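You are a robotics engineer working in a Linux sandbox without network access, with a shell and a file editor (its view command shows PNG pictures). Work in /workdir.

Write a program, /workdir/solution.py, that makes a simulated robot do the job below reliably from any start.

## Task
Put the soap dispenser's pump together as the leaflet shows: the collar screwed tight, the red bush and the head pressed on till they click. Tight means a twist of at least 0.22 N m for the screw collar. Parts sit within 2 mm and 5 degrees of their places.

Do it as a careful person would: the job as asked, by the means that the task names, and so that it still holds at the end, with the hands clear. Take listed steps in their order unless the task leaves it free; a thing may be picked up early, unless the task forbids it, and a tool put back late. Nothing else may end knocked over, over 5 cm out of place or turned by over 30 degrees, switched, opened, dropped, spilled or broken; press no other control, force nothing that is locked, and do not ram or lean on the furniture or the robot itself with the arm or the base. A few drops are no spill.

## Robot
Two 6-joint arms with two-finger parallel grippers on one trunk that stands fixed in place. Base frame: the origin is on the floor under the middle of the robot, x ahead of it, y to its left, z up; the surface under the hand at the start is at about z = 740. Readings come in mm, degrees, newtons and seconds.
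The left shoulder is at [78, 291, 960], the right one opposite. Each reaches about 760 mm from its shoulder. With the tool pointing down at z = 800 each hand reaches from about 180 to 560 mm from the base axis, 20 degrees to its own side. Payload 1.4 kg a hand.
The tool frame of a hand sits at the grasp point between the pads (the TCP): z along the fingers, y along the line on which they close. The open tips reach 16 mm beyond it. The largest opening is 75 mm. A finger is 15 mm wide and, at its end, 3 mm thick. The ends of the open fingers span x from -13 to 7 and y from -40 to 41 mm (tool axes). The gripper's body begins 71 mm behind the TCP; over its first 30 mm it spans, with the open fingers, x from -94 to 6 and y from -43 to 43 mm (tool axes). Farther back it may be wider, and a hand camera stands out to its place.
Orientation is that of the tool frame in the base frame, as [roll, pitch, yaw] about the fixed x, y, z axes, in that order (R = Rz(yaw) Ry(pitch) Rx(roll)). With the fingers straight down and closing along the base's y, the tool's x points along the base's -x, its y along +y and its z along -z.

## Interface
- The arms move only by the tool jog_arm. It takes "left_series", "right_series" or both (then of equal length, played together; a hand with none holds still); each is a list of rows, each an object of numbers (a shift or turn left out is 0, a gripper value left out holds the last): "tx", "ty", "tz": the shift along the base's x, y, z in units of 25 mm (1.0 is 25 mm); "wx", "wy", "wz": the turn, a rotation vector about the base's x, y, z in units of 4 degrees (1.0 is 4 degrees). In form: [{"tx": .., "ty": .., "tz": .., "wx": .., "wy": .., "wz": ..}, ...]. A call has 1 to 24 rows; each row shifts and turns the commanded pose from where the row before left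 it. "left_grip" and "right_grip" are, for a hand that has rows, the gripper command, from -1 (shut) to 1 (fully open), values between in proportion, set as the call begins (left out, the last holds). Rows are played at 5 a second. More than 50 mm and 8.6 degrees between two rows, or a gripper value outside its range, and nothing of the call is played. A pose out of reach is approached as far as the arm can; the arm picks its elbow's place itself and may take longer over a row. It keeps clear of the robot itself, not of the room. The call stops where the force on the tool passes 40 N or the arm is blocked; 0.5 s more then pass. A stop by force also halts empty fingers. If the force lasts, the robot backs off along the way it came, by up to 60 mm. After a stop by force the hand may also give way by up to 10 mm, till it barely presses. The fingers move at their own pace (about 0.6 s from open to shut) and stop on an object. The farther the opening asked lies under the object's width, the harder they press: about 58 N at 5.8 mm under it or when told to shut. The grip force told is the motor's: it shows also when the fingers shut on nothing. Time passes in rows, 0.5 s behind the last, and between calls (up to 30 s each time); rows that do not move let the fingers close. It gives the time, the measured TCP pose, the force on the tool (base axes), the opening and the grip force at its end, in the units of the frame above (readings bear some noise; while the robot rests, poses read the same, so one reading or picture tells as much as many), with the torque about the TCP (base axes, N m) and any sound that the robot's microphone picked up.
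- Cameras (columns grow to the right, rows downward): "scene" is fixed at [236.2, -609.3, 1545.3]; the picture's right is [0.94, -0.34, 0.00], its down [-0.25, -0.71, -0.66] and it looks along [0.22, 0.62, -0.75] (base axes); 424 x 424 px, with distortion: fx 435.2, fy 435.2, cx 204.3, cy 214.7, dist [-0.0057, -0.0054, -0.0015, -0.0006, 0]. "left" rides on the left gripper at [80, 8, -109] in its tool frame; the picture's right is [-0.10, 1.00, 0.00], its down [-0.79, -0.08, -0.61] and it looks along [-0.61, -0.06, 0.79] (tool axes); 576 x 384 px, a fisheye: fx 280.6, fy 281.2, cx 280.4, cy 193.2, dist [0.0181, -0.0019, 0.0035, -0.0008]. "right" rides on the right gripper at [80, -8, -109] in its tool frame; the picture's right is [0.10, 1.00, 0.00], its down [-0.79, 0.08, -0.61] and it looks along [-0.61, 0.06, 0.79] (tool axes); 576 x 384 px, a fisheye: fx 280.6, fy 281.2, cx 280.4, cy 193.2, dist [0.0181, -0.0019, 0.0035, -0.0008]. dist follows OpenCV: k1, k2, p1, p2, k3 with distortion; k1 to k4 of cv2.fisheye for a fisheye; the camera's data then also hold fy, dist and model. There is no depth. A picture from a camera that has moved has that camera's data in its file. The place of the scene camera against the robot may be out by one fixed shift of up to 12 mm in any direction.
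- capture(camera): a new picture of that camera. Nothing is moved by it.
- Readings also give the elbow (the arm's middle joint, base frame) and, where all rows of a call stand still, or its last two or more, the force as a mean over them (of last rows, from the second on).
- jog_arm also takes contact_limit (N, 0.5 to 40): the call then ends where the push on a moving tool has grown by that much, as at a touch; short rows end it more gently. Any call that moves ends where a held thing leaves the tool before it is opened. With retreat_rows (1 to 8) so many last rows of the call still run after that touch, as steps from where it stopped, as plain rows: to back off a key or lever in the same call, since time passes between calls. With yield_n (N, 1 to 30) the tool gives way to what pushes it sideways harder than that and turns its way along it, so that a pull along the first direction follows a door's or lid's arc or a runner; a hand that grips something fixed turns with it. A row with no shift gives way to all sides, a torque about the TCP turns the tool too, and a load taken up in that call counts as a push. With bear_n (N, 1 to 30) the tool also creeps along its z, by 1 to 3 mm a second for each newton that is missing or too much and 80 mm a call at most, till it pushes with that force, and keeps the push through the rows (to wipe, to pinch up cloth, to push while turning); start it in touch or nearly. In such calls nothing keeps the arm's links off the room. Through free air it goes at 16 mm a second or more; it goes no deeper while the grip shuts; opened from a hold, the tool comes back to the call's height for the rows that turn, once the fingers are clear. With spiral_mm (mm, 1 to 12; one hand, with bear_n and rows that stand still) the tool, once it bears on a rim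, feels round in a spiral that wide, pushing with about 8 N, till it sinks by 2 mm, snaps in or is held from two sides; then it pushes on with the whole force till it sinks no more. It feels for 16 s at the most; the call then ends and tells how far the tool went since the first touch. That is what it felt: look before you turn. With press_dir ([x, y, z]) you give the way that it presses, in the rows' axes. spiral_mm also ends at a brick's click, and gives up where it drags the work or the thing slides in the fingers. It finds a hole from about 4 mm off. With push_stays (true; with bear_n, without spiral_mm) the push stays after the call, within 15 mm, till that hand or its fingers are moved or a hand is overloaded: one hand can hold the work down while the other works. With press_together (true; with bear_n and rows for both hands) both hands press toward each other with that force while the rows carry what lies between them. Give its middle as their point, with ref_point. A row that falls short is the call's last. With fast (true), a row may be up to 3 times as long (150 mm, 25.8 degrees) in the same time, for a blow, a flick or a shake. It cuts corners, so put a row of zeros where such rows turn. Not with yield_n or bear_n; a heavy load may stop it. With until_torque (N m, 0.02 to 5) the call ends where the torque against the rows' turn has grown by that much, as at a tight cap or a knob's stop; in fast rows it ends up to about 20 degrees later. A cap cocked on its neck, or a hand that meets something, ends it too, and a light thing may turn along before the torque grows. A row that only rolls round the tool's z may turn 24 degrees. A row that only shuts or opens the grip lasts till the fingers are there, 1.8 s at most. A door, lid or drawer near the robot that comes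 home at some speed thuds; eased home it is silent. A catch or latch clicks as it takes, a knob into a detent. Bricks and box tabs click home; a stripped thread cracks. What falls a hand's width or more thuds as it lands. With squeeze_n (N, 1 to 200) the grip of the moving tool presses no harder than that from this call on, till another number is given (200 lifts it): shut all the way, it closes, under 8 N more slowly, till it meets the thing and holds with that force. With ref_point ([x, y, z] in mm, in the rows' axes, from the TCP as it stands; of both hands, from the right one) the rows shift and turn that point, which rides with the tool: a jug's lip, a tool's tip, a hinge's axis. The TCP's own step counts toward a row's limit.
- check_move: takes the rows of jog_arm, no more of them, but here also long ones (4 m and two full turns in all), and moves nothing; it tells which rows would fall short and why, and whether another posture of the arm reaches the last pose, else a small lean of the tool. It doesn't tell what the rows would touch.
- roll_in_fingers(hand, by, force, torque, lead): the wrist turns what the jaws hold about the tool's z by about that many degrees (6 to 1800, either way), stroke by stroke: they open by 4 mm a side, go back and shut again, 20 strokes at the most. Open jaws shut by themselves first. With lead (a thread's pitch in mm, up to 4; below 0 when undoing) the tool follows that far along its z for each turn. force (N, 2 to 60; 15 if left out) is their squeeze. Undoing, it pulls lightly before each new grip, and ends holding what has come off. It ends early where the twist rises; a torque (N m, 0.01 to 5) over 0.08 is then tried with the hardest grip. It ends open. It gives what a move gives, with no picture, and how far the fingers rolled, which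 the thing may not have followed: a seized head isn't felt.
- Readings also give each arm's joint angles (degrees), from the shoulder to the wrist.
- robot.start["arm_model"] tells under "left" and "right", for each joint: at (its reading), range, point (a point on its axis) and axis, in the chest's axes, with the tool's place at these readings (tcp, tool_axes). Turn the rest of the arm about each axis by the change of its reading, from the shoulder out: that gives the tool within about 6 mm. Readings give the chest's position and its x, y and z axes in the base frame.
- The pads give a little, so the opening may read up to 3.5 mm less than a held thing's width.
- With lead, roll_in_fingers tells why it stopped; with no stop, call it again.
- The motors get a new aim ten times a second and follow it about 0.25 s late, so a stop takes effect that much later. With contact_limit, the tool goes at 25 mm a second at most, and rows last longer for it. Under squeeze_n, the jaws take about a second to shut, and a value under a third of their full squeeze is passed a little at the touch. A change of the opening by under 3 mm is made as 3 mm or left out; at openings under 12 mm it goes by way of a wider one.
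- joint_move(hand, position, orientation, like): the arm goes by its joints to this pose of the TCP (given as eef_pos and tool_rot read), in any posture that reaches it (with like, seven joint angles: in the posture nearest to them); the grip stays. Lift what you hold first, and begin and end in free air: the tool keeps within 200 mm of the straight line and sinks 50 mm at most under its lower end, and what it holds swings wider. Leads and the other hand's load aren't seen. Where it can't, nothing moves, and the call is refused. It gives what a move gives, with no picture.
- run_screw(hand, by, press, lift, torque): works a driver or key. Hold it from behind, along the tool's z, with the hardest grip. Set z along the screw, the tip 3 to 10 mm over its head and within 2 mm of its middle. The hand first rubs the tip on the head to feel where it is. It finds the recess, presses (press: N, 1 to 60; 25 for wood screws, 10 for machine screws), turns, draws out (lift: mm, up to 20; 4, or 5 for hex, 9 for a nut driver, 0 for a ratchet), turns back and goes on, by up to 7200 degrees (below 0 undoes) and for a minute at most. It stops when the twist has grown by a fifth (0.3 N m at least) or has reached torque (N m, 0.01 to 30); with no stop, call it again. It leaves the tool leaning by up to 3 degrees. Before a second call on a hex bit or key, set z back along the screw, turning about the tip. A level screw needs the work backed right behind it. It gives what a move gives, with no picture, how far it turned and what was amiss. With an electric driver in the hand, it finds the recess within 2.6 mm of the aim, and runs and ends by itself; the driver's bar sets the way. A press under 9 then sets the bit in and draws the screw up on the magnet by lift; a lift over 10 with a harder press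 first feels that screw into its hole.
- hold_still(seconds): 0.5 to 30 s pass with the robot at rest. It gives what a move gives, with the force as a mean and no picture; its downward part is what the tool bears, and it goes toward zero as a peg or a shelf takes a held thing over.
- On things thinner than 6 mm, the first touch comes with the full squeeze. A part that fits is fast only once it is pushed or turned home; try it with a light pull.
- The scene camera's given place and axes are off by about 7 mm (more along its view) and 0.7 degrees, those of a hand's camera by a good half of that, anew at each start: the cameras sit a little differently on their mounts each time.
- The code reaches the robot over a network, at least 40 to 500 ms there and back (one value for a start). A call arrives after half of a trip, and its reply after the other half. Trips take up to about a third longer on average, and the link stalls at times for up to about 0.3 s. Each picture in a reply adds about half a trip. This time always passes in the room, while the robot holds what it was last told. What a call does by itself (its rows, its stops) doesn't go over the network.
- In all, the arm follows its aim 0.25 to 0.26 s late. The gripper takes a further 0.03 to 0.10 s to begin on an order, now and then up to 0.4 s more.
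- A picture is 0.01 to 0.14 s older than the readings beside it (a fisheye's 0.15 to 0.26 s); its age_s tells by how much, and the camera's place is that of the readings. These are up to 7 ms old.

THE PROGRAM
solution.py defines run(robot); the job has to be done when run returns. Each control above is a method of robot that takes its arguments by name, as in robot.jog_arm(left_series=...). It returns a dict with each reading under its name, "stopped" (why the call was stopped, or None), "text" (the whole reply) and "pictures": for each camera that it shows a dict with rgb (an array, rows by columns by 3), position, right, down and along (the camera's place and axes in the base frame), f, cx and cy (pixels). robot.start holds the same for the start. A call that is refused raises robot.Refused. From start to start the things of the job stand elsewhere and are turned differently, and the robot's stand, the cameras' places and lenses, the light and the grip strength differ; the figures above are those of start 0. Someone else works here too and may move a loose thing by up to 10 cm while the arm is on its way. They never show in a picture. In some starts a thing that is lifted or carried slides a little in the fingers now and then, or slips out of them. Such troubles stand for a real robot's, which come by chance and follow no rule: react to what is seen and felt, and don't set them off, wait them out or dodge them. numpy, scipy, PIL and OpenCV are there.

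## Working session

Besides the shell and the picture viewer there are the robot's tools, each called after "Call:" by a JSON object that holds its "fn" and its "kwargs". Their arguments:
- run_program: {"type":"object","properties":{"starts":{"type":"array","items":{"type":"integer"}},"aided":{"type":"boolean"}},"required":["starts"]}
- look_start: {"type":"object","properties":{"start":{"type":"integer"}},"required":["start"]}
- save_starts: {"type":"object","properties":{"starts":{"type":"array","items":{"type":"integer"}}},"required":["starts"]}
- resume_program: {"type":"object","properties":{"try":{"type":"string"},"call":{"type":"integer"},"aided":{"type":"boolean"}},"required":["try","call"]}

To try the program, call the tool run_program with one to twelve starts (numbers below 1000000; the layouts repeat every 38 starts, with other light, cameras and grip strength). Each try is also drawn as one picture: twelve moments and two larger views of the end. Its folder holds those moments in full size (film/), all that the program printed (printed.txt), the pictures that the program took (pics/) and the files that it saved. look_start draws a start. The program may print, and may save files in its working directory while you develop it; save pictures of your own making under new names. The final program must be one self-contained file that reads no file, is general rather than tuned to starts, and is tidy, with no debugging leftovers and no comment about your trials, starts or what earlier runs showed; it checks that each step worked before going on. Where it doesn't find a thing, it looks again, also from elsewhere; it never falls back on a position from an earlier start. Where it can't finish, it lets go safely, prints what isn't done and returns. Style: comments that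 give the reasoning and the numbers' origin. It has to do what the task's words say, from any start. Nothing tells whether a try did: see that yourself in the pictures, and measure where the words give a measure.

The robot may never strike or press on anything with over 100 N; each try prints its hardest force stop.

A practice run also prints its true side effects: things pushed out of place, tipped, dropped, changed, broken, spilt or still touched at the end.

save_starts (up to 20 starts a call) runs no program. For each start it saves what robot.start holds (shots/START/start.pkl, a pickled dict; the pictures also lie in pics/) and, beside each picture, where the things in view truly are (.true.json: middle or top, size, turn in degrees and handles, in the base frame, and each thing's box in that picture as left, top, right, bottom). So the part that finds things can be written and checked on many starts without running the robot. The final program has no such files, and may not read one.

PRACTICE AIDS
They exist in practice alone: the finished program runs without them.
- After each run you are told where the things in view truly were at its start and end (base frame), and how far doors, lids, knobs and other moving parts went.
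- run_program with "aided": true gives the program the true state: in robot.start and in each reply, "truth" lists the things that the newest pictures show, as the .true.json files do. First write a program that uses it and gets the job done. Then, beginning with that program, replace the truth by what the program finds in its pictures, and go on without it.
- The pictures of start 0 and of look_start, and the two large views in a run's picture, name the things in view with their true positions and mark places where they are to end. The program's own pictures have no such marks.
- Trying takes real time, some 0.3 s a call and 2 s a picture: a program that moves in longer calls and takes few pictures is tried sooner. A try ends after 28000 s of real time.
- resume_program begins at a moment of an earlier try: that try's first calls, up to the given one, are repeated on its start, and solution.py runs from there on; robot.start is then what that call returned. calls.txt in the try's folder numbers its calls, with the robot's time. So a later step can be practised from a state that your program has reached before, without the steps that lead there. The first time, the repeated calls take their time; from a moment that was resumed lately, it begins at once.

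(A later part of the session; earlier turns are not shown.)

```bash
cd /workdir; cat src/h_eyes.py
```

```text
# ======================================================================================
# Looking: pictures go into the belief.
# ======================================================================================

def sight_blockers(arm, camera, skip=()):
    """Everything that may stand in the way of a camera at this pose, in its frame."""
    belief, back = arm.belief, inverse(camera)
    things = [(SHAPES[name], belief.at(name)) for name in SHAPES if belief.chain(name)[-1] and name not in skip]
    return [(solids, back @ T) for solids, T in things + [(gripper(arm.other.opening), arm.other.tool)]] + [
        (gripper(arm.opening), inverse(belief.values[arm.side + ' mount']))]


def landmarks(belief, but=None):
    return [name for name in ('long', 'short', 'bottle') if belief.frames.get(name) == 'room' and name != but]


def learn_mount(arm, view):
    """The fingers' outline tells how the camera sits on the hand.  Only their ends are alike."""
    belief = arm.belief
    seen = belief.fixed(np.eye(4)).seen_from(belief.own(arm.side + ' mount'))
    fit = Fit(view, gripper(arm.opening), seen.T, belief.doubt(seen),
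              trusted=lambda rows: (rows[:, 2] > -44) & on_rim(rows) & (np.abs(rows[:, 2] + 12.9) > 0.01))
    if fit.share > 0.6:
        belief.learn(seen, fit.info, fit.pull)
    return fit


def fit_thing(arm, view, name, noise=0.0):
    belief = arm.belief
    camera = belief.camera(arm.side)
    seen = belief.where(name).seen_from(camera)
    blockers = sight_blockers(arm, camera.T, [name])
    return seen, Fit(view, SHAPES[name], seen.T, belief.doubt(seen) + noise, blockers)


def finger_noise(held, *deviations):
    """A covariance in a held thing's own axes, from deviations in the tool's axes about the point
    of its axis that is nearest to the middle of the pads."""
    A = adjoint(inverse(held) @ pose(carry(held, carry(inverse(held), 11 * EZ) * EZ)))
    return A @ spread(*deviations) @ A.T


def shift_noise(belief, name):
    """How far a thing may have shifted unnoticed: in the fingers, on the bottle or over the table.
    Between flat pads it can slide and pivot, but hardly lean; the soft ring can."""
    frame, middle = belief.frames[name], pose(SHAPES[name][0].middle)
    if frame in SIDES:
        return finger_noise(belief.values[name], *((4, 3, 4, 9, 12, 9) if name == 'ring' else (4, 0.6, 4, 3, 12, 3)))
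    if frame != 'room':
        return adjoint(middle) @ spread(1, 1, 3, 3, 3, 9) @ adjoint(middle).T
    A = adjoint(middle @ pose(R=belief.at(name)[:3, :3].T))
    return A @ spread(6, 6, 0.2, 0.3, 0.3, 5) @ A.T


def unmoved(arm, view):
    """Whether a hand's load shows within 0.6 pixels of where it did when it was last learnt from.
    Such a picture has the same errors as that one, so it has nothing more to teach."""
    if arm.last_seen is None:
        return False
    T, share = arm.last_seen
    blockers = sight_blockers(arm, arm.belief.camera(arm.side).T, [arm.load])
    fit = Fit(view, SHAPES[arm.load], T, np.zeros((6, 6)), blockers)
    moved = fit.count and np.sqrt(np.mean((fit.outline.project(T)[2] @ gap(T, fit.T)) ** 2))
    log('      still', arm.load, fit.count, 'share %.2f was %.2f moved %.2f' % (fit.share, share, moved))
    return fit.share > share - 0.2 and moved < 0.6


def follow_shift(arm, view, name, fit):
    """If a thing fits poorly, looks for it a little and then much farther off.  A wider search
    finds false fits as well, so it has to explain clearly more of the picture."""
    for scale in (1 / 16, 1):
        if fit.count < 15 or fit.share > 0.75 and fit.surprise < 4:
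            break
        noise = scale * shift_noise(arm.belief, name)
        wider = fit_thing(arm, view, name, noise)[1]
        gain = wider.share * wider.count / (fit.share * fit.count + 1e-6)
        if wider.share > 0.65 and wider.surprise < 4 and gain > (1.12 if fit.surprise < 4 else 0.93):
            arm.belief.loosen(name, noise)
            fit = wider
    return fit


def look(arm, names, view=None, steady=()):
    """Takes a picture and learns from each of the named things that is found about where the belief
    has it.  Those in `steady` aren't sought farther off: the spring's coils would fit at any pitch.
    Returns name: True (found), False (not there) or None (out of sight, or too dim to tell)."""
    view, found = view or arm.photo(), {}
    for name in names:
        if name == arm.load and unmoved(arm, view):
            found[name] = True
            continue
        seen, fit = fit_thing(arm, view, name)
        # Of the other hand's load only a sliver may show; its own camera tells better whether it slid.
        if name not in (*steady, arm.other.load):
            fit = follow_shift(arm, view, name, fit)
        if fit.count < 15 or 0.45 < fit.share <= 0.6 and fit.surprise < 3:
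            found[name] = None
        else:
            found[name] = bool(fit.share > 0.6 and fit.surprise < 4)
        if found[name]:
            arm.belief.learn(seen, fit.info, fit.pull)
            if name == arm.load:
                arm.last_seen = fit.T, fit.share
    return found


def table_grey(picture):
    """The table's colour in this camera: the commonest near-grey where the table should be."""
    view = View(picture, (100, 100, 100))
    camera = pose(picture['position'], np.c_[picture['right'], picture['down'], picture['along']])
    spots = np.array([(x, y, TABLE) for x in range(220, 640, 8) for y in range(-450, 450, 8)])
    pixels = view.pixel(carry(inverse(camera), spots))
    # The gripper fills the lower middle of the picture.
    pixels = pixels[view.shows(pixels) & (pixels[:, 1] < 150 + 0.4 * np.abs(pixels[:, 0] - 280))]
    colours = sample(view.rgb, pixels[None])[0] + 1
    grey = np.median(colours, 0)
    for _ in range(3):
        ratio = np.log(colours / grey)
        grey = np.median(colours[(np.ptp(ratio, axis=1) < 0.12) & (np.abs(ratio.mean(1)) < 0.4)], 0)
    return grey


def vantage(arm, points, headings, best_heading, distances, dips, bodies=(), avoid=None):
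    """A posture from which the arm's camera sees all the points past its own fingers and past the
    bodies.  `headings` and `dips` are directions of sight to choose from; `avoid` holds postures
    of the other arm to keep clear of."""
    middle, mount = np.mean(points, 0), arm.belief.values[arm.side + ' mount']
    options = np.array([(h, dip, d, aside, pitch) for h in headings for dip in dips for d in distances
                        for aside in (-40, -25, 0, 25, 40) for pitch in range(45 - dip, 90 - dip, 10)], float)
    turns = {key: hand_turn(*key) for key in {(h + aside, pitch) for h, _, _, aside, pitch in options}}
    tools = np.tile(np.eye(4), (len(options), 1, 1))
    tools[:, :3, :3] = [turns[h + aside, pitch] for h, _, _, aside, pitch in options]
    h, dip = np.radians(options[:, :2].T)
    sight = np.c_[np.cos(h) * np.cos(dip), np.sin(h) * np.cos(dip), -np.sin(dip)]
    tools[:, :3, 3] = middle - options[:, 2:3] * sight - tools[:, :3, :3] @ mount[:3, 3]
    q = arm.motors_for(tools)
    cost = (options[:, 2] / 10 + np.abs(options[:, 0] - best_heading) / 5 + np.abs(options[:, 1] - np.median(dips)) / 5
            + np.abs(options[:, 3]) / 25 + np.abs(q[:, 4]) / 40)
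    hand = [(gripper(OPEN), np.eye(4))]
    for k in np.argsort(cost)[:np.isfinite(cost).sum()]:
        local = carry(inverse(tools[k]), points)
        seen = unit(carry(inverse(mount), local))
        # The picture spans 39 degrees up and down and 57 to the sides.
        if (np.abs(seen[:, :2]) > (0.75, 0.56)).any() or hidden(local, mount[:3, 3], hand).any():
            continue
        if hidden(points, carry(tools[k], mount[:3, 3]), bodies).any():
            continue
        if any(clearance(arm, q[k:k + 1], opening, mind_other=False)[0] < 16 for opening in (OPEN, arm.opening)):
            continue
        if avoid is None or all(apart(arm, q[k:k + 1], opening, avoid)[0] > 20 for opening in (OPEN, arm.opening)):
            return q[k]
    return None
```

```bash
cd /workdir; cat src/j_hands.py
```

```text
# ======================================================================================
# Taking a thing up, passing it from hand to hand, and setting it down.
# ======================================================================================

# How a thing is held to be put in: the height on it that the fingertips come down to, its width
# there, and the squeeze in N.  The rubber ring would go oval, so it is taken by its wall.
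HOLDS = {'bottle': (127, 32, 40), 'ring': (6.3, 7, 12), 'barrel': (65, 31.5, 12),
         'tube': (64.5, 16, 12), 'ball': (2, 12, 8), 'spring': (22, 17, 12),
         'piston': (52, 9, 20), 'bush': (7.5, 21, 30), 'collar': (8, 41, 20), 'head': (13, 32, 30)}
WALL = 12.5         # from the ring's axis to the middle of the fingers
ACROSS = (3, 33)    # height and width for taking the ring from outside, which only serves to shift it
# What lies on its side or upside down is first taken from its foot, so that the top stays free for
# the other hand: the heights that the fingertips may come up to, and the width there.
SPARES = {'bottle': [(75, 60)], 'ring': [(8.4, 7)], 'barrel': [(45, 21.6), (20, 21.6)], 'tube': [(45, 6)],
          'spring': [(17, 17)], 'piston': [(36, 9)], 'bush': [(10, 21), (5, 16)], 'collar': [(10, 41)],
          'head': [(10, 16)], 'ball': []}
HOVER = 35.0
STEEPEST = 56       # the most that the fingers may lean from a part's axis while it is put in

Grip = collections.namedtuple('Grip', 'cost arm T width opening')


def hand_on(floor, heading, pitch, aside=0):
    """The tool's pose, in a part's frame, with the lowest corner of the fingertips at `floor`.
    The corner is set off from the part's axis so that the axis crosses the pads."""
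    R = hand_turn(heading, pitch)
    corner, sign = ((7, 0, 15.1), -1) if pitch >= 0 else ((-6, 0, 15.1), 1)
    off = sign * np.interp(abs(pitch), (0, 45, 90), (6, 0, -4))
    return pose(turn(heading * EZ) @ (off, aside, floor) - R @ corner, R)


def by_wall(name, width):
    return name == 'ring' and width < 10


def grips_on(name, floor, width, pitches, heading):
    """Tool poses all round a part, and a cost for how far each one's pitch is from the handiest."""
    options = np.array([(heading + h, pitch, aside) for h in range(0, 360, 15) for pitch in pitches
                        for aside in ((WALL, -WALL) if by_wall(name, width) else (0,))])
    return np.array([hand_on(floor, *option) for option in options]), np.abs(np.abs(options[:, 1] - 5) - 10) / 15


def backed(T, distance):
    """Tool poses drawn back along the fingers."""
    return T @ pose(-distance * EZ)


def hand_balls(side, opening, T):
    balls = arm_balls(side, opening)[6]
    return np.einsum('nij,mj->nmi', T[:, :3, :3], balls[:, :3]) + T[:, None, :3, 3], balls[:, 3]


def openings_for(name, grips, width):
    """Openings to come in with, widest first, each with the grips in which the fingers then pass the
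    part's own flanges and spout, and close on nothing else."""
    def passes(opening, back):
        return ball_clearance(*hand_balls('left', opening, backed(grips, back)), [(SHAPES[name], np.eye(4))]) > 0.2

    closes = by_wall(name, width) or passes(width + 3, 0)
    return [(width + play, closes & np.all([passes(width + play, back) for back in (0, 6, 14)], 0)) for play in (14, 8, 4.5)]


def strain(q):
    """A cost that grows as the wrist leaves its middle and the joints near their ends."""
    margin = np.minimum(q - RANGES[:, 0], RANGES[:, 1] - q).min(-1)
    return np.nan_to_num(np.abs(q[..., 4]) / 20 + np.abs(q[..., 5]) / 60 + np.maximum(12 - margin, 0) / 3, nan=np.inf)


def rise_for(name):
    """How far a thing must rise to come free: the tube's stem is 60 mm deep in its holder."""
    return {'tube': 72, 'bottle': 45}.get(name, HOVER)


def delivery(arm, name, grips):
    """The strain of holding a part over the bottle in each of the grips, turned as suits the arm best.
    The bottle's top is so high that a hand with its fingers straight down may not get there."""
    if name == 'bottle':
        return np.zeros(len(grips))
    tools = np.array([pose(arm.belief.at('bottle')[:3, 3], turn(h * EZ)) for h in range(0, 360, 15)])[:, None] @ grips
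    return np.max([strain(arm.motors_for(shifted(tools, up * EZ))) for up in (SEATS[name].free, SEATS[name].above + 5)], 0).min(0)


def rate_grips(arms, name, grips, costs, width, deliver=False):
    """Those of the grips with which a hand can get at a thing and lift it, best first."""
    T, rated = arms[0].belief.at(name), []
    openings = openings_for(name, grips, width)
    for arm in arms:
        stages = [backed(T @ grips, back) for back in (0, 6, 18, HOVER)] + [shifted(T @ grips, up * EZ) for up in (15, rise_for(name))]
        q = np.array([arm.motors_for(stage) for stage in stages])
        cost = costs + strain(q).max(0) + norm(T[:2, 3] - SHOULDERS[arm.side][:2]) / 200
        cost += 0.5 * delivery(arm, name, grips) if deliver else 0
        for k, (opening, passes) in enumerate(openings):
            some = np.flatnonzero(passes & np.isfinite(cost))
            room = np.array([clearance(arm, stage[some], opening, [name], mind_other=False) for stage in q])
            tight = np.maximum(6 - room[1:].min(0), 0) + 2 * np.maximum(1.5 - room[0], 0)
            rated += [Grip(cost[i] + 1.5 * k + more, arm, grips[i], width, opening)
                      for i, more, least in zip(some, tight, room.min(0)) if least > 0.3]
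    return sorted(rated, key=lambda grip: grip.cost)


def choose_grip(arms, name):
    """A grip in which the thing can be put in; or else one from which the other hand can take it;
    or else any in which it can be brought to a better place."""
    belief, (floor, width, _) = arms[0].belief, HOLDS[name]
    uphill = np.degrees(np.arctan2(*belief.at(name)[2, 1::-1]))
    direct = rate_grips(arms, name, *grips_on(name, floor, width, range(-35, STEEPEST, 10), uphill), width, True)
    if direct and direct[0].cost < 15:
        return direct[0]
    spares = []
    for top, span in SPARES[name]:
        grips, costs = grips_on(name, -top, span, range(-90, 91, 10), -uphill)
        spares += rate_grips(arms, name, pose(R=turn(180 * EX)) @ grips, 0 * costs, span)
    rated, tried = [(grip.cost, grip) for grip in direct[:1]], []
    for grip in sorted(spares, key=lambda grip: grip.cost):
        if len(tried) < 25 and len(rated) < 8 and all(angle(grip.T[:3, 2], T[:3, 2]) > 8 or arm is not grip.arm for arm, T in tried):
            tried.append((grip.arm, grip.T))
            rated += [(grip.cost + 5 + taken.cost, grip) for taken, _ in meetings(grip.arm, name, grip.T, grip.width)[:1]]
    if not rated:
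        floor, width = ACROSS if name == 'ring' else (floor, width)
        others = rate_grips(arms, name, *grips_on(name, floor, width, range(-90, 91, 10), uphill), width)
        if name == 'head':
            # Its spout may lie across the way.  From the spout's end to its back it is 57 mm long.
            grips = np.array([hand_on(12, 90 * way, pitch, -12.6 * way) for way in (1, -1) for pitch in range(-35, STEEPEST, 3)])
            others += rate_grips(arms, name, grips, np.zeros(len(grips)), 57)
        rated = [(grip.cost, grip) for grip in others + spares]
    if not rated:
        raise Trouble('no hand can get at the ' + name)
    return min(rated, key=lambda pair: pair[0])[1]


def clasp(name, grip):
    """The shut fingers leave a thing as it was, but for bringing it to their middle.  The ring's
    wall is pinched where it is soft, and the ring tips by up to 13 degrees."""
    arm, belief, soft = grip.arm, grip.arm.belief, by_wall(name, grip.width)
    held = inverse(arm.tool) @ belief.at(name)
    belief.attach(name, arm.side, finger_noise(held, *((1, 2, 1.5, 8, 4, 5) if soft else (0.3, 4, 0.3, 5, 1.5, 5))))
    arm.load, arm.width, arm.last_seen = name, grip.width, None
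    if not soft:
        middle = belief.own(name) @ pose(carry(inverse(held), 11 * EZ) * EZ)
        across, off = middle.T[1, :3], middle.T[1, 3] - inverse(grip.T)[1, 3]
        H = np.array([np.r_[across, 0, 0, 0] / 0.15, np.r_[0, 0, 0, np.cross(EZ, across)] / 1.0])
        belief.learn(middle, H.T @ H, -H.T @ (off / 0.15, np.degrees(across[2]) / 1.0))


def grasp(name, grip):
    """Comes in along the fingers, looking on the way, and shuts them on the thing."""
    arm, belief = grip.arm, grip.arm.belief
    log('grasp', name, arm.side, 'cost %.1f' % grip.cost, 'opening', grip.opening, 'pitch %.0f' % angle(-grip.T[:3, 2], EZ))
    arm.fingers(grip.opening)
    travel(arm, arm.motors_for(backed(belief.at(name) @ grip.T, HOVER)))
    planned = belief.at(name)
    for back in (14, 0):
        found = look(arm, [name] + landmarks(belief, name))[name]
        if found is False or norm(gap(planned, belief.at(name))[:3]) > 12:
            raise Trouble('the %s is not where it was' % name)
        arm.line(backed(belief.at(name) @ grip.T, back))
    look(arm, [name])
    ok = arm.settle(belief.at(name) @ grip.T, 13 * EZ, across=1.0, along=0.7, tilt=2.5, axis=belief.at(name)[:3, 2])
    log('   at grip', ok, gap(arm.tool, belief.at(name) @ grip.T))
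    arm.fingers(0, HOLDS[name][2])
    log('   shut', arm.opening, arm.reply[arm.side + '_grasp_force'])
    # The pads give, so the opening reads up to 3.5 mm less than the width; the ring gives far more.
    if not (-20 if (name, grip.width) == ('ring', ACROSS[1]) else -4) < arm.opening - grip.width < 2.5:
        arm.fingers(grip.opening)
        raise Trouble('the fingers did not close on the ' + name)
    clasp(name, grip)


def sees_load(arm):
    return look(arm, [arm.load])[arm.load]


def take_hold(arms, name):
    """Shuts a hand on a thing.  Returns its arm."""
    grip = choose_grip(arms, name)
    arm = grip.arm
    make_way(arm, arm.motors_for(np.array([backed(arm.belief.at(name) @ grip.T, back) for back in (0, HOVER)])))
    grasp(name, grip)
    return arm


def pick(arms, name):
    arm = take_hold(arms, name)
    arm.line(shifted(arm.tool, rise_for(name) * EZ))
    return arm


def fingertips(arm):
    """The height on the load that the fingers come down to."""
    corners = [(x, y * (arm.opening / 2 + 1), 15.1) for x in (7, -6) for y in (1, -1)]
    return carry(inverse(arm.belief.values[arm.load]), corners)[:, 2].min()


def held_well(arm):
    """Whether the load can be put in as it is held."""
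    floor, width, _ = HOLDS[arm.load]
    lean = angle(-arm.belief.values[arm.load][:3, 2], EZ)
    log('   in hand', arm.load, 'lean %.0f tips %.1f opening %.1f' % (lean, fingertips(arm), arm.opening), arm.belief.values[arm.load][:3, 3])
    fits = arm.load == 'ball' or lean < STEEPEST + 6 and fingertips(arm) > floor - 5 and arm.opening < width + 3
    return fits and np.isfinite(delivery(arm, arm.load, inverse(arm.belief.values[arm.load])[None])[0])


def meetings(giver, name, given, width):
    """Ways for the other hand to take a part that the giver holds with its tool at `given` in the
    part's frame: a list of (the taker's Grip, the giver's posture), empty if there is none."""
    taker, (floor, taken_width, _) = giver.other, HOLDS[name]
    grips, costs = grips_on(name, floor, taken_width, (0, 15, 30), np.degrees(np.arctan2(*given[1::-1, 1])))
    costs += 0.5 * delivery(taker, name, grips)

    def hand_gaps(own, other):
        centres, radii = hand_balls(taker.side, own[0], backed(grips, own[1]))
        theirs, sizes = hand_balls(giver.side, other[0], backed(given[None], other[1]))
        return ((cdist(centres.reshape(-1, 3), theirs[0]) - sizes).min(1).reshape(len(grips), -1) - radii).min(1)

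    # How the two hands clear each other depends on the grips alone: as the taker comes in and
    # shuts, and as the giver opens and leaves.
    shut = np.min([hand_gaps((taken_width, 0), other) for other in ((width, 0), (width + 7, 0), (width + 7, 15))], 0)
    options = []
    for k, (opening, passes) in enumerate(openings_for(name, grips, taken_width)):
        gaps = np.min([shut] + [hand_gaps((opening, back), (width, 0)) for back in (0, 12, HOVER)], 0)
        options += [Grip(costs[i] + k + 2 * max(5 - gaps[i], 0), taker, grips[i], taken_width, opening)
                    for i in np.flatnonzero(passes & (gaps > 1) & np.isfinite(costs))]
    options = sorted(options, key=lambda grip: grip.cost)[:16]
    if not options:
        return []

    # Where they meet is drawn by lot from the space in front of the robot, low places preferred.
    lot = np.random.default_rng(0)
    parts = np.tile(np.eye(4), (12000, 1, 1))
    parts[:, :3, :3] = Rotation.random(len(parts), lot).as_matrix()
    parts[:, :3, 3] = lot.uniform((300, -130, 850), (520, 130, 1020), (len(parts), 3))
    q = np.array([giver.motors_for(backed(parts @ given, back)) for back in (0, HOVER)])
    own = strain(q).max(0) + (parts[:, 2, 3] - 850) / 100
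    some = np.argsort(own)[:min(800, np.isfinite(own).sum())]
    theirs = np.array([[taker.motors_for(backed(parts[some] @ grip.T, back)) for grip in options] for back in (0, HOVER)])
    cost = own[some] + strain(theirs).max(0) + [[grip.cost] for grip in options]
    for k, i in zip(*np.unravel_index(np.argsort(cost, None)[:min(300, np.isfinite(cost).sum())], cost.shape)):
        grip, postures = options[k], q[:, some[i]]
        room = min(clearance(arm, stages, OPEN, [name], mind_other=False).min() for arm, stages in ((giver, postures), (taker, theirs[:, k, i])))
        if room > 20 and apart(taker, theirs[:, k, i], grip.opening, postures[:1], width).min() > 1:
            return [(grip._replace(cost=cost[k, i]), postures[0])]
    return []


def hand_over(giver):
    """Passes the load to the other hand, which takes it the right way round.  Returns whether
    there was a way to."""
    name, taker = giver.load, giver.other
    ways = meetings(giver, name, inverse(giver.belief.values[name]), giver.width)
    if not ways:
        return False
    grip, posture = ways[0]
    make_way(giver, posture[None])
    travel(giver, posture, 25)
    sees_load(giver)
    grasp(name, grip)
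    giver.load = None
    giver.fingers(giver.width + 7)
    giver.line(backed(giver.tool, HOVER))
    travel(giver, HOME[giver.side])
    return True


def upright_at(arm, R, point):
    """The tool's pose nearest to the rotation R that holds the load upright with its foot at a point."""
    held = arm.belief.values[arm.load]
    R = swing(R @ held[:3, 2], EZ) @ R
    return pose(point - R @ held[:3, 3], R)


def choose_heading(arm, point, rise, skip=()):
    """The hand's best rotation for holding its load upright at a point and `rise` above it."""
    first = upright_at(arm, arm.tool[:3, :3], point)[:3, :3]
    tools = np.array([upright_at(arm, turn(h * EZ) @ first, point) for h in range(0, 360, 6)])
    q = np.array([arm.motors_for(shifted(tools, up * EZ)) for up in (0, rise)])
    room = np.min([clearance(arm, stage, skip=skip, mind_other=False) for stage in q], 0)
    cost = np.where(room > 3, strain(q).max(0) + np.maximum(12 - room, 0) / 3, np.inf)
    if not np.isfinite(cost.min()):
        raise Trouble('the %s arm cannot bring the %s there' % (arm.side, arm.load))
    return tools[cost.argmin(), :3, :3]


def release(arm, frame, noise, rise=HOVER):
    arm.belief.attach(arm.load, frame, noise)
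    play, arm.load = 7 if by_wall(arm.load, arm.width) else 9, None
    arm.relax()
    arm.fingers(arm.width + play)
    # Fingers that are stopped on their way open would lift what they press on.
    if arm.opening < arm.width + play - 3:
        arm.fingers(arm.opening - 0.5)
    arm.line(shifted(arm.tool, rise * EZ))


def landing(arm, R, spot):
    """The tool's pose with the rotation R in which the load touches the table at a spot."""
    name = arm.load
    T = pose(R=R) @ arm.belief.values[name]
    return pose(np.r_[spot - carry(T, middle_of(name))[:2], TABLE - carry(T, lowest(name, T))[2]], R)


def choose_landing(arm, spot):
    """The hand's rotation for setting its load down: so that it stands, or else lies flat.  The
    ring and the collar are so squat that they drop back onto their feet from 45 degrees."""
    name, held = arm.load, arm.belief.values[arm.load]
    pitches = np.arange(-36, 61, 3)
    tilts = angle(np.array([hand_turn(0, pitch) @ held[:3, 2] for pitch in pitches]), EZ)
    falls = np.minimum(tilts * (0.25 if name in ('ring', 'collar') else 1), 13 + np.abs(tilts - 90))
    for k in np.argsort(falls * (name != 'ball') + np.abs(pitches - 15) / 20):
        R = hand_turn(0, pitches[k])
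        first = landing(arm, swing(R @ held[:3, 2], EZ) @ R if tilts[k] < 8 else R, spot)
        tools = np.array([pose(np.r_[spot, 0], turn(h * EZ)) @ shifted(first, -np.r_[spot, 0]) for h in range(0, 360, 10)])
        q = np.array([arm.motors_for(shifted(tools, up * EZ)) for up in (0, HOVER)])
        room = np.min([clearance(arm, stage, arm.width + 9, mind_other=False) for stage in q], 0)
        cost = np.where(room > 0.5, strain(q).max(0) + np.maximum(8 - room, 0) / 3, np.inf)
        if np.isfinite(cost.min()):
            return tools[cost.argmin(), :3, :3]
    raise Trouble('the %s arm cannot set the %s down' % (arm.side, name))


def set_down(arm, spot):
    """Puts the load on the table and lets go."""
    belief, name = arm.belief, arm.load
    # The first picture over the spot may show that the load hangs otherwise than was thought.
    for _ in range(2):
        R = choose_landing(arm, spot)
        above = arm.motors_for(shifted(landing(arm, R, spot), HOVER * EZ))
        make_way(arm, above[None])
        travel(arm, above, 25)
        look(arm, [name] + landmarks(belief))
    goal = landing(arm, R, spot)
    arm.line(shifted(goal, 6 * EZ))
    arm.settle(shifted(goal, 4 * EZ), belief.values[name][:3, 3], across=5, along=2, tilt=1.2)
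    arm.line(shifted(goal, -4 * EZ), 3, free=False)
    log('   down', belief.at(name)[:3, 3], 'tilt %.0f' % angle(belief.at(name)[:3, 2], EZ), arm.force)
    release(arm, 'room', spread(3, 3, 2, 2, 2, 2))
```

```bash
cd /workdir; cat src/m_job.py; cat src/c_parts.py; cat dev_hooks.py dev_run.py
```

```text
# ======================================================================================
# The job.
# ======================================================================================

def get_bearings(arms):
    """Finds the boards, the leaflet and the parts."""
    views = []
    for arm in arms:
        picture = arm.robot.start['pictures'][arm.side]
        arm.grey = table_grey(picture)
        views.append(arm.develop(picture))
        learn_mount(arm, views[-1])
    for aside in (0, 12, -12):
        views += survey(arms, aside)
        try:
            find_boards(arms, views)
        except Trouble:
            continue
        arms[0].belief.put('leaflet', find_leaflet(views), spread(5, 25, 0.1, 0.1, 0.1, 2))
        search(views)
        return True
    raise Trouble('the drying boards are not to be found')


def gaps_at(belief, spots, names):
    """How far each spot on the table is from the nearest of the things."""
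    points = np.insert(spots, 2, TABLE + 6, -1)
    return np.min([solid.distance(carry(inverse(belief.at(name)), points)) for name in names
                   if belief.frames.get(name) == 'room' for solid in SHAPES[name]] + [np.full(len(spots), 999)], 0)


def free_spot(arm):
    """A place in easy reach with room all round, well away from the bottle."""
    spots = square(np.arange(-400, 501, 10.0))
    spots = spots[(spots[:, 0] > 290) & (np.abs(spots[:, 1]) < 400)]
    cost = (norm(spots - (370, 0.7 * SHOULDERS[arm.side][1])) + 5 * np.maximum(70 - gaps_at(arm.belief, spots, SHAPES), 0)
            + 5 * np.maximum(120 - gaps_at(arm.belief, spots, ['bottle']), 0))
    return spots[cost.argmin()]


def station_costs(belief, spots):
    """The bottle is best stood midway between the arms, where both hands reach it from many sides,
    with room for them between it and the boards and parts."""
    boards, parts = gaps_at(belief, spots, BOARDS), gaps_at(belief, spots, SEATS)
    return (norm((spots - (355, 0)) * (1.3, 1)) + 3 * np.maximum(75 - parts, 0) + 2 * np.maximum(60 - boards, 0)
            + 1000 * (boards < 38) + 1000 * (parts < 40))


def choose_station(arms):
    """Where the pump is to be put together, or None if the bottle stands well enough as it is."""
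    belief = arms[0].belief
    T = belief.at('bottle')
    spots = np.vstack([T[:2, 3], square(np.arange(-140, 141, 10.0)) + (440, 0)])
    cost = station_costs(belief, spots)
    cost[0] += -50 if belief.frames['bottle'] == 'room' and T[2, 2] > 0.99 and T[2, 3] < TABLE + 4 else np.inf
    best = np.inf, None
    for _ in range(12):
        k = cost.argmin()
        if cost[k] + 80 < best[0]:
            screwing = min(plan_screwing(arm, np.r_[spots[k], TABLE])[0] for arm in arms)
            log('station', spots[k], cost[k], screwing)
            best = min(best, (cost[k] + 20 * screwing, k), key=lambda option: option[0])
            cost[norm(spots - spots[k]) < 25] = np.inf
    if best[0] > 900:
        raise Trouble('no room on the table to work on the bottle')
    return spots[best[1]] if best[1] else None


def holder(arms):
    return next((arm for arm in arms if arm.load), None)


def take(arms, name):
    """The arm that holds a thing fit to be put in.  It is picked up and passed on as need be."""
    belief = arms[0].belief
    for _ in range(6):
        arm = holder(arms)
        if arm is None:
            if belief.frames.get(name) != 'bottle':
                locate(arms, name)
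            arm = pick(arms, name)
        seen = sees_load(arm)
        if seen and held_well(arm):
            return arm
        if not (seen and hand_over(arm)):
            set_down(arm, free_spot(arm))
    raise Trouble('the %s is not to be held the right way' % name)


def place_bottle(arms):
    """Returns whether the bottle stands where both hands can work on it; if not, moves it there."""
    belief, arm = arms[0].belief, holder(arms)
    if not (arm and arm.load == 'bottle'):
        locate(arms, 'bottle')
    for name in SEATS:
        if belief.frames.get(name) == 'bottle':
            belief.loosen(name, spread(1, 1, 0.3, 1, 1, 1))
    spot = choose_station(arms)
    if spot is not None:
        if arm and arm.load != 'bottle':
            set_down(arm, free_spot(arm))
        if not holder(arms):
            pick(arms, 'bottle')
        set_down(take(arms, 'bottle'), spot)
    return spot is None


def put_in(arms, name):
    """One go at putting a part in, from wherever it is.  Returns whether it then sits in its place."""
    belief = arms[0].belief
    if belief.frames.get(name) in ('bottle', None) and seated(arms, name):
        return True
    if belief.frames.get(name) == 'bottle' and name in ('tube', 'spring', 'piston'):
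        jiggle(arms)
        if seated(arms, name):
            return True
    for arm in arms:
        arm.clicked = False
    if name in PRESSED and belief.frames.get(name) == 'bottle' and belief.values[name][2, 3] < SEATS[name].free + 1.5:
        arm = take_hold(arms, name)
    else:
        arm = take(arms, name)
        insert(arm)
    if name in PRESSED:
        press(arm)
    release(arm, 'bottle', np.zeros((6, 6)), 60 if name in ('bush', 'collar') else 30)
    return seated([arm.other, arm], name)


def back_off(arm):
    """Takes a hand out of touch.  One with a load goes straight up; an empty one opens first."""
    belief = arm.belief
    arm.relax()
    if arm.load and arm.opening < 2.5:
        log('   lost', arm.load, arm.opening)
        belief.forget(arm.load)
        arm.load = None
    if arm.load:
        foot = belief.at(arm.load)[:3, 3]
        tops = [carry(belief.at(name), 2 * middle_of(name)) for name in ('bottle', *SEATS) if belief.chain(name)[-1] == 'room']
        clear = max([top[2] for top in tops if norm((top - foot)[:2]) < 12] + [TABLE + rise_for(arm.load)]) + 12
        arm.line(shifted(arm.tool, max(clear - foot[2], 5) * EZ), 8)
    elif clearance(arm, arm.q[None])[0] < 12:
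        arm.fingers(min(arm.opening + 15, OPEN))
        back = -arm.tool[:3, 2]
        goals = [shifted(arm.tool, 55 * way) for way in (back, EZ, unit(back + EZ), unit(back * (1, 1, 0.01)))]
        arm.line(max(goals, key=lambda goal: np.minimum(clearance(arm, arm.straight(goal)), 12).mean()), 8)


def attempt(step, *details):
    """Does a step that may fail without harm."""
    try:
        step(*details)
    except Trouble as trouble:
        log('   attempt', step.__name__, trouble)


def unload(arms):
    for arm in arms:
        if arm.load:
            attempt(set_down, arm, free_spot(arm))


def persist(arms, step, *details):
    """Does a step till it has worked.  After a trouble the hands back off; every third time a
    load is put down, to be gripped anew, and a part that has gone from the bottle is put back."""
    why = 'it does not end up in its place'
    for go in range(1, 11):
        try:
            if step(arms, *details):
                return
        except Trouble as trouble:
            log('TROUBLE', details, trouble)
            why = str(trouble)
            # The upper hand goes first, as the lower one may be steadying the bottle.
            for arm in sorted(arms, key=lambda arm: -arm.tool[2, 3]):
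                attempt(back_off, arm)
            gone = trouble.name if isinstance(trouble, Gone) else None
            if gone == 'bottle':
                persist(arms, place_bottle)
            if go % 3 == 0:
                unload(arms)
                if gone in SEATS and not holder(arms):
                    persist(arms, put_in, gone)
    raise Trouble(why)


def run(robot):
    belief = Belief(SHAPES)
    arms = [Arm(side, robot, belief) for side in SIDES]
    arms[0].other, arms[1].other = arms[1], arms[0]
    steps = [('put the %s in' % name, put_in, name) for name in SEATS]
    steps.insert(-1, ('screw the collar tight', screw))
    steps[:0] = [('find the things', get_bearings), ('stand the bottle in reach', place_bottle)]
    try:
        while steps:
            persist(arms, *steps[0][1:])
            del steps[0]
        print('The pump is put together.')
    except Trouble as trouble:
        print('Gave up, as %s.  Not done: %s.' % (trouble, '; '.join(step[0] for step in steps)))
        unload(arms)
    for arm in arms:
        attempt(travel, arm, HOME[arm.side], 35, None if arm.load else OPEN)


# ======================================================================================
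# The things of the job, each with its foot at z = 0.  Their measures come from fitting these
# shapes to close pictures of them.
# ======================================================================================

SHAPES = {
    'ring': [Round('orange', [(11.3, 0), (12.1, 0), (12.9, 2), (12.9, 5.9), (16.4, 5.9), (16.4, 9.9), (11.3, 9.9)])],
    'barrel': [Round('white', [(4, 0), (8.7, 0), (10.8, 4), (10.8, 68.7), (16, 68.7), (16, 71.8), (10.8, 71.8),
                               (10.8, 80.2), (8.75, 80.2), (8.75, 6), (4, 2)])],
    'tube': [Round('yellow', [(0, 0), (3, 0), (3, 60), (8.1, 60), (8.1, 70), (6.5, 70), (2, 64), (0, 64)])],
    'ball': [Round('blue', [(6 * np.sin(a), 6 - 6 * np.cos(a)) for a in np.linspace(0, np.pi, 19)])],
    'spring': [cup('steel', 8, 0, 0, 36)],
    'piston': [Round('grey', [(0, 0), (7.45, 0), (8.25, 0.8), (8.25, 11.3), (7.45, 12.1), (4.7, 12.1), (4.7, 65.2),
                              (3.3, 66.6), (0, 66.6)])],
    'bush': [Round('crimson', [(6.3, 0), (7.3, 0), (8.2, 2), (8.2, 6), (10.6, 6), (10.6, 15.1), (5.3, 15.1), (5.3, 9)])],
    'collar': [Round('teal', [(17.5, 0), (20.6, 0), (20.6, 22.5), (11.7, 22.5), (11.7, 20.4), (17.5, 20.4)])],
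    'head': [Round('teal', [(5, 0), (7.8, 0), (7.8, 11.8), (15.9, 15.6), (15.9, 24.5), (12.6, 25.8), (0, 25.8), (0, 12), (5, 12)]),
             Block('teal', [(x, side * y, z) for x, y in ((13, 6.6), (41.1, 3.55)) for side in (1, -1) for z in (17.3, 22.7)])],
    'bottle': [Round('green', [(0, 0), (28, 0), (30, 2), (30, 34.2), (0, 34.2)]),
               cup('teal', 30.1, 0, 34.2, 89.2),
               Round('green', [(0, 89.2), (30, 89.2), (30, 105.7), (16.5, 124.2), (16.5, 142), (13.25, 142), (13.25, 100), (0, 100)])],
    # The two drying boards with their holders and pegs, and the leaflet on its stand.
    'long': [box('wood', (-160, 160), (-44.2, 44.2), (0, 12), 2), cup('wood', 7, 4, 12, 74, (128, 0, 0)),
             cup('wood', 11.8, 9.3, 12, 20, (64, 0, 0)), cup('wood', 16.3, 13.8, 12, 19.6), cup('wood', 5.3, 0, 12, 25.6, (-64, 0, 0))],
    'short': [box('wood', (-128, 128), (-44.2, 44.2), (0, 12), 2), cup('wood', 13.7, 11.2, 12, 62, (-96, 0, 0)),
              cup('wood', 5, 3, 12, 18, (-32, 0, 0)), cup('wood', 4.4, 0, 12, 31.4, (32, 0, 0)), cup('wood', 11.3, 8.8, 12, 20, (96, 0, 0))],
    'leaflet': [Block('white', [(x, y, z) for y in (-210, 210) for x, z in ((0, 0), (193, 0), (133, 265))], 4)]}


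def gripper(opening):
    """The fingers (a tip and a root each) and, last, the body behind them, in the tool's frame.
    A section gives z, the edge towards the camera and the far edge (x), inner and outer face (y)."""
    sections = [(15.1, 6.9, -5.9, -0.1, 2.6), (-12.9, 7.9, -29.6, 0.7, 6.8), (-58, 9.5, -67.8, 2.1, 23.7)]
    rings = [[(near, inner, z), (near, outer, z), (far, inner, z), (far, inner + 2, z)]
             for z, near, far, inner, outer in sections]
    fingers = [Block('black', (np.array(a + b) + [0, opening / 2, 0]) * [1, side, 1])
               for a, b in zip(rings, rings[1:]) for side in (1, -1)]
    reach = max(45, opening / 2 + 26)
    return fingers + [box('black', (-94, 11), (-reach, reach), (-130, -53), 20)]


# ---------------------------------------------------------------- development hooks
import os, pickle, time, sys
np.set_printoptions(suppress=True, linewidth=200, precision=2)
LOG = open('log.txt', 'w', buffering=1)
def log(*a): print(*a, file=LOG)
NAMES={'soap dispenser':'bottle','seal ring':'ring','pump barrel':'barrel','dip tube':'tube','valve ball':'ball','pump spring':'spring','pump piston':'piston','guide bush':'bush','screw collar':'collar','pump head':'head','leaflet':'leaflet'}
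def tname(t): return NAMES.get(t['name']) or {320:'long',256:'short'}.get(int(t['size'][0]),t['name'])
HALF=dict(bottle=71,ring=5,barrel=40,tube=35,ball=6,spring=18,piston=33.5,bush=7.5,collar=11.4,head=13,long=37,short=31,leaflet=133)
def tpose(t):
    n=tname(t); T=pose([*t['centre'][:2],t['foot_top_z'][0]],turn(t['yaw']*EZ))
    if n=='head': T=T@pose([0,13,0],turn(-90*EZ))
    if n=='leaflet': T=T@pose([0,-96,0],turn(90*EZ))
    return T
class Spy:
    def __init__(s,robot): s.robot=robot; s.start=robot.start; s.Refused=robot.Refused; s.calls=0; s.truth={}; s.pics=0; s.t0=time.time(); s.take(robot.start)
    def take(s,r):
        for t in r.get('truth') or []: s.truth[tname(t)]=t
    def __getattr__(s,n):
        def call(**k):
            if s.calls>BUDGET[0]: raise SystemError('call budget')
            r=getattr(s.robot,n)(**k); s.calls+=1; s.take(r)
            if n=='capture': s.pics+=1; s.last_pic=r['pictures'][k['camera']]
            odd=' / '.join(l for l in r['text'].split('\n') if l and not l.startswith(('left_','right_','chest','t:','truth','head pan','left joints','right joints')))
            if n!='capture' and (r.get('stopped') or odd): log('   !',s.calls,n,r.get('stopped'),'|',odd[:400])
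            return r
        return call
BUDGET=[2500]; SPY=[None]; SHOTS=[]
def picture(view,marks,tag,crop=25,size=420):
    im=(255*np.clip(view.rgb[:,:,::-1]/200,0,1)**.75).astype(np.uint8); lo=np.zeros(2,int)
    marks=[m for m in marks if len(m[0])]
    if crop is not None and marks:
        U=np.vstack([m[0] for m in marks if m[2]] or [m[0] for m in marks]); lo=np.maximum(U.min(0)-crop,0).astype(int); hi=(U.max(0)+crop).astype(int); im=im[lo[1]:hi[1],lo[0]:hi[0]]
    z=size/max(im.shape[:2]); im=cv2.resize(im,None,fx=z,fy=z,interpolation=cv2.INTER_CUBIC)
    for U,c,_ in marks:
        for u in (U-lo+.5)*z-.5: cv2.circle(im,(int(round(u[0])),int(round(u[1]))),0,c,-1)
    im=np.ascontiguousarray(im[::-1,::-1]); cv2.putText(im,tag,(2,12),cv2.FONT_HERSHEY_SIMPLEX,.42,(0,255,255),1,cv2.LINE_AA)
    os.makedirs('ov',exist_ok=True); cv2.imwrite('ov/%03d.jpg'%SPY[0].pics,im,[cv2.IMWRITE_JPEG_QUALITY,92])
_fit_thing=fit_thing; _look=look; MARKS=[]
def fit_thing(arm,view,name,noise=0.0):
    seen,f=_fit_thing(arm,view,name,noise); ok=f.count>0
    log('      fit',name+'*'*(np.ndim(noise)>0),f.count,'share %.2f surprise %.1f'%(f.share,f.surprise),gap(seen.T,f.T))
    if ok and MARKS is not None:
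        u=f.outline.project(f.T)[0]; main=name not in('long','short','leaflet','bottle')
        MARKS.extend([(u[f.found>.5],(0,255,0),main),(u[f.found<=.5],(0,0,255),main)])
    return seen,f
def look(arm,names,view=None,steady=()):
    view=view or arm.photo(); MARKS.clear(); arm.__dict__.setdefault('last_seen',None); b=arm.belief
    log('   look #%d'%SPY[0].pics,arm.side,'call',SPY[0].calls)
    r=_look(arm,names,view,steady); picture(view,MARKS,'%d %s %s'%(SPY[0].pics,arm.side,','.join(names)))
    pickle.dump(dict(grey=arm.grey,side=arm.side,names=names,camera=b.camera(arm.side).T,things={n:b.at(n) for n in SHAPES if b.chain(n)[-1]},tools={a.side:(a.tool,a.opening) for a in (arm,arm.other)},truth=dict(SPY[0].truth)),open('ov/%03d.pkl'%SPY[0].pics,'wb'))
    return r
def compare(b,names):
    for n in names:
        t=SPY[0].truth.get(n)
        if t and b.chain(n)[-1]:
            T=b.at(n); log('      %-7s belief'%n,carry(T,[13*(n=='head'),0,HALF[n]]),'tilt %.1f'%angle(T[:3,2],EZ),'sd',np.sqrt(np.diag(b.doubt(b.where(n))))[:3],'truth',t['centre'],t['tilt'],t['foot_top_z'])

_play=Arm.play; FL=open('forces.txt','w',buffering=1)
def play(self,aims,opening=None,**o):
    r=_play(self,aims,opening,**o)
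    if not r: print(self.side,*np.r_[self.aim,self.q,self.sag(self.q)+np.zeros(6),self.force,self.reply[self.side+'_moment']].round(3),file=FL)
    return r
Arm.play=play

import traceback, base64, zlib
def checkpoint(arms,tag):
    b=arms[0].belief
    pickle.dump(dict(b=b.__dict__,tag=tag,calls=SPY[0].calls,pics=SPY[0].pics,truth=SPY[0].truth,
        arms=[{k:v for k,v in a.__dict__.items() if k not in('robot','belief','other','reply')} for a in arms]),open('ck_%s.pkl'%tag,'wb'))
    log('CHECKPOINT',tag,'call',SPY[0].calls,'real %.0f cpu %.0f'%(time.time()-SPY[0].t0,time.process_time()))
def restore(arms):
    robot=SPY[0]; b=arms[0].belief
    d=min([pickle.loads(zlib.decompress(base64.b64decode(c))) for c in CK],key=lambda d:sum(np.abs(d['b']['motors'][s]-b.motors[s]).sum() for s in SIDES))
    robot.calls,robot.pics=d['calls'],d['pics']; robot.truth={**d['truth'],**robot.truth}; b.__dict__.update(d['b'])
    for a,s in zip(arms,d['arms']): a.__dict__.update(s)
    WAIT[0]=d['tag']
WAIT=[None]; STOP=[None]
_get_bearings,_persist,_run,_locate,_seated=get_bearings,persist,run,locate,seated
def get_bearings(arms):
    if CK: restore(arms)
    else: _get_bearings(arms); compare(arms[0].belief,list(SHAPES))
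    return True
def persist(arms,step,*details):
    tag=details[0] if details else {screw:'screw',place_bottle:'bottle',get_bearings:None}[step]
    if tag:
        if WAIT[0] not in (None,tag): return
        WAIT[0]=None; checkpoint(arms,tag)
        if tag==STOP[0]: raise SystemError('stop at '+tag)
    _persist(arms,step,*details)
def locate(arms,name):
    _locate(arms,name); compare(arms[0].belief,[name])
def seated(arms,name):
    r=_seated(arms,name); log('SEATED',name,r); compare(arms[0].belief,[name,'bottle']); return r
def run(robot):
    SPY[0]=Spy(robot)
    try: _run(SPY[0])
    except Exception: log(traceback.format_exc()); print('FAILED',traceback.format_exc()[-160:])
    log('time',time.time()-SPY[0].t0,'calls',SPY[0].calls,'cpu',time.process_time())
```

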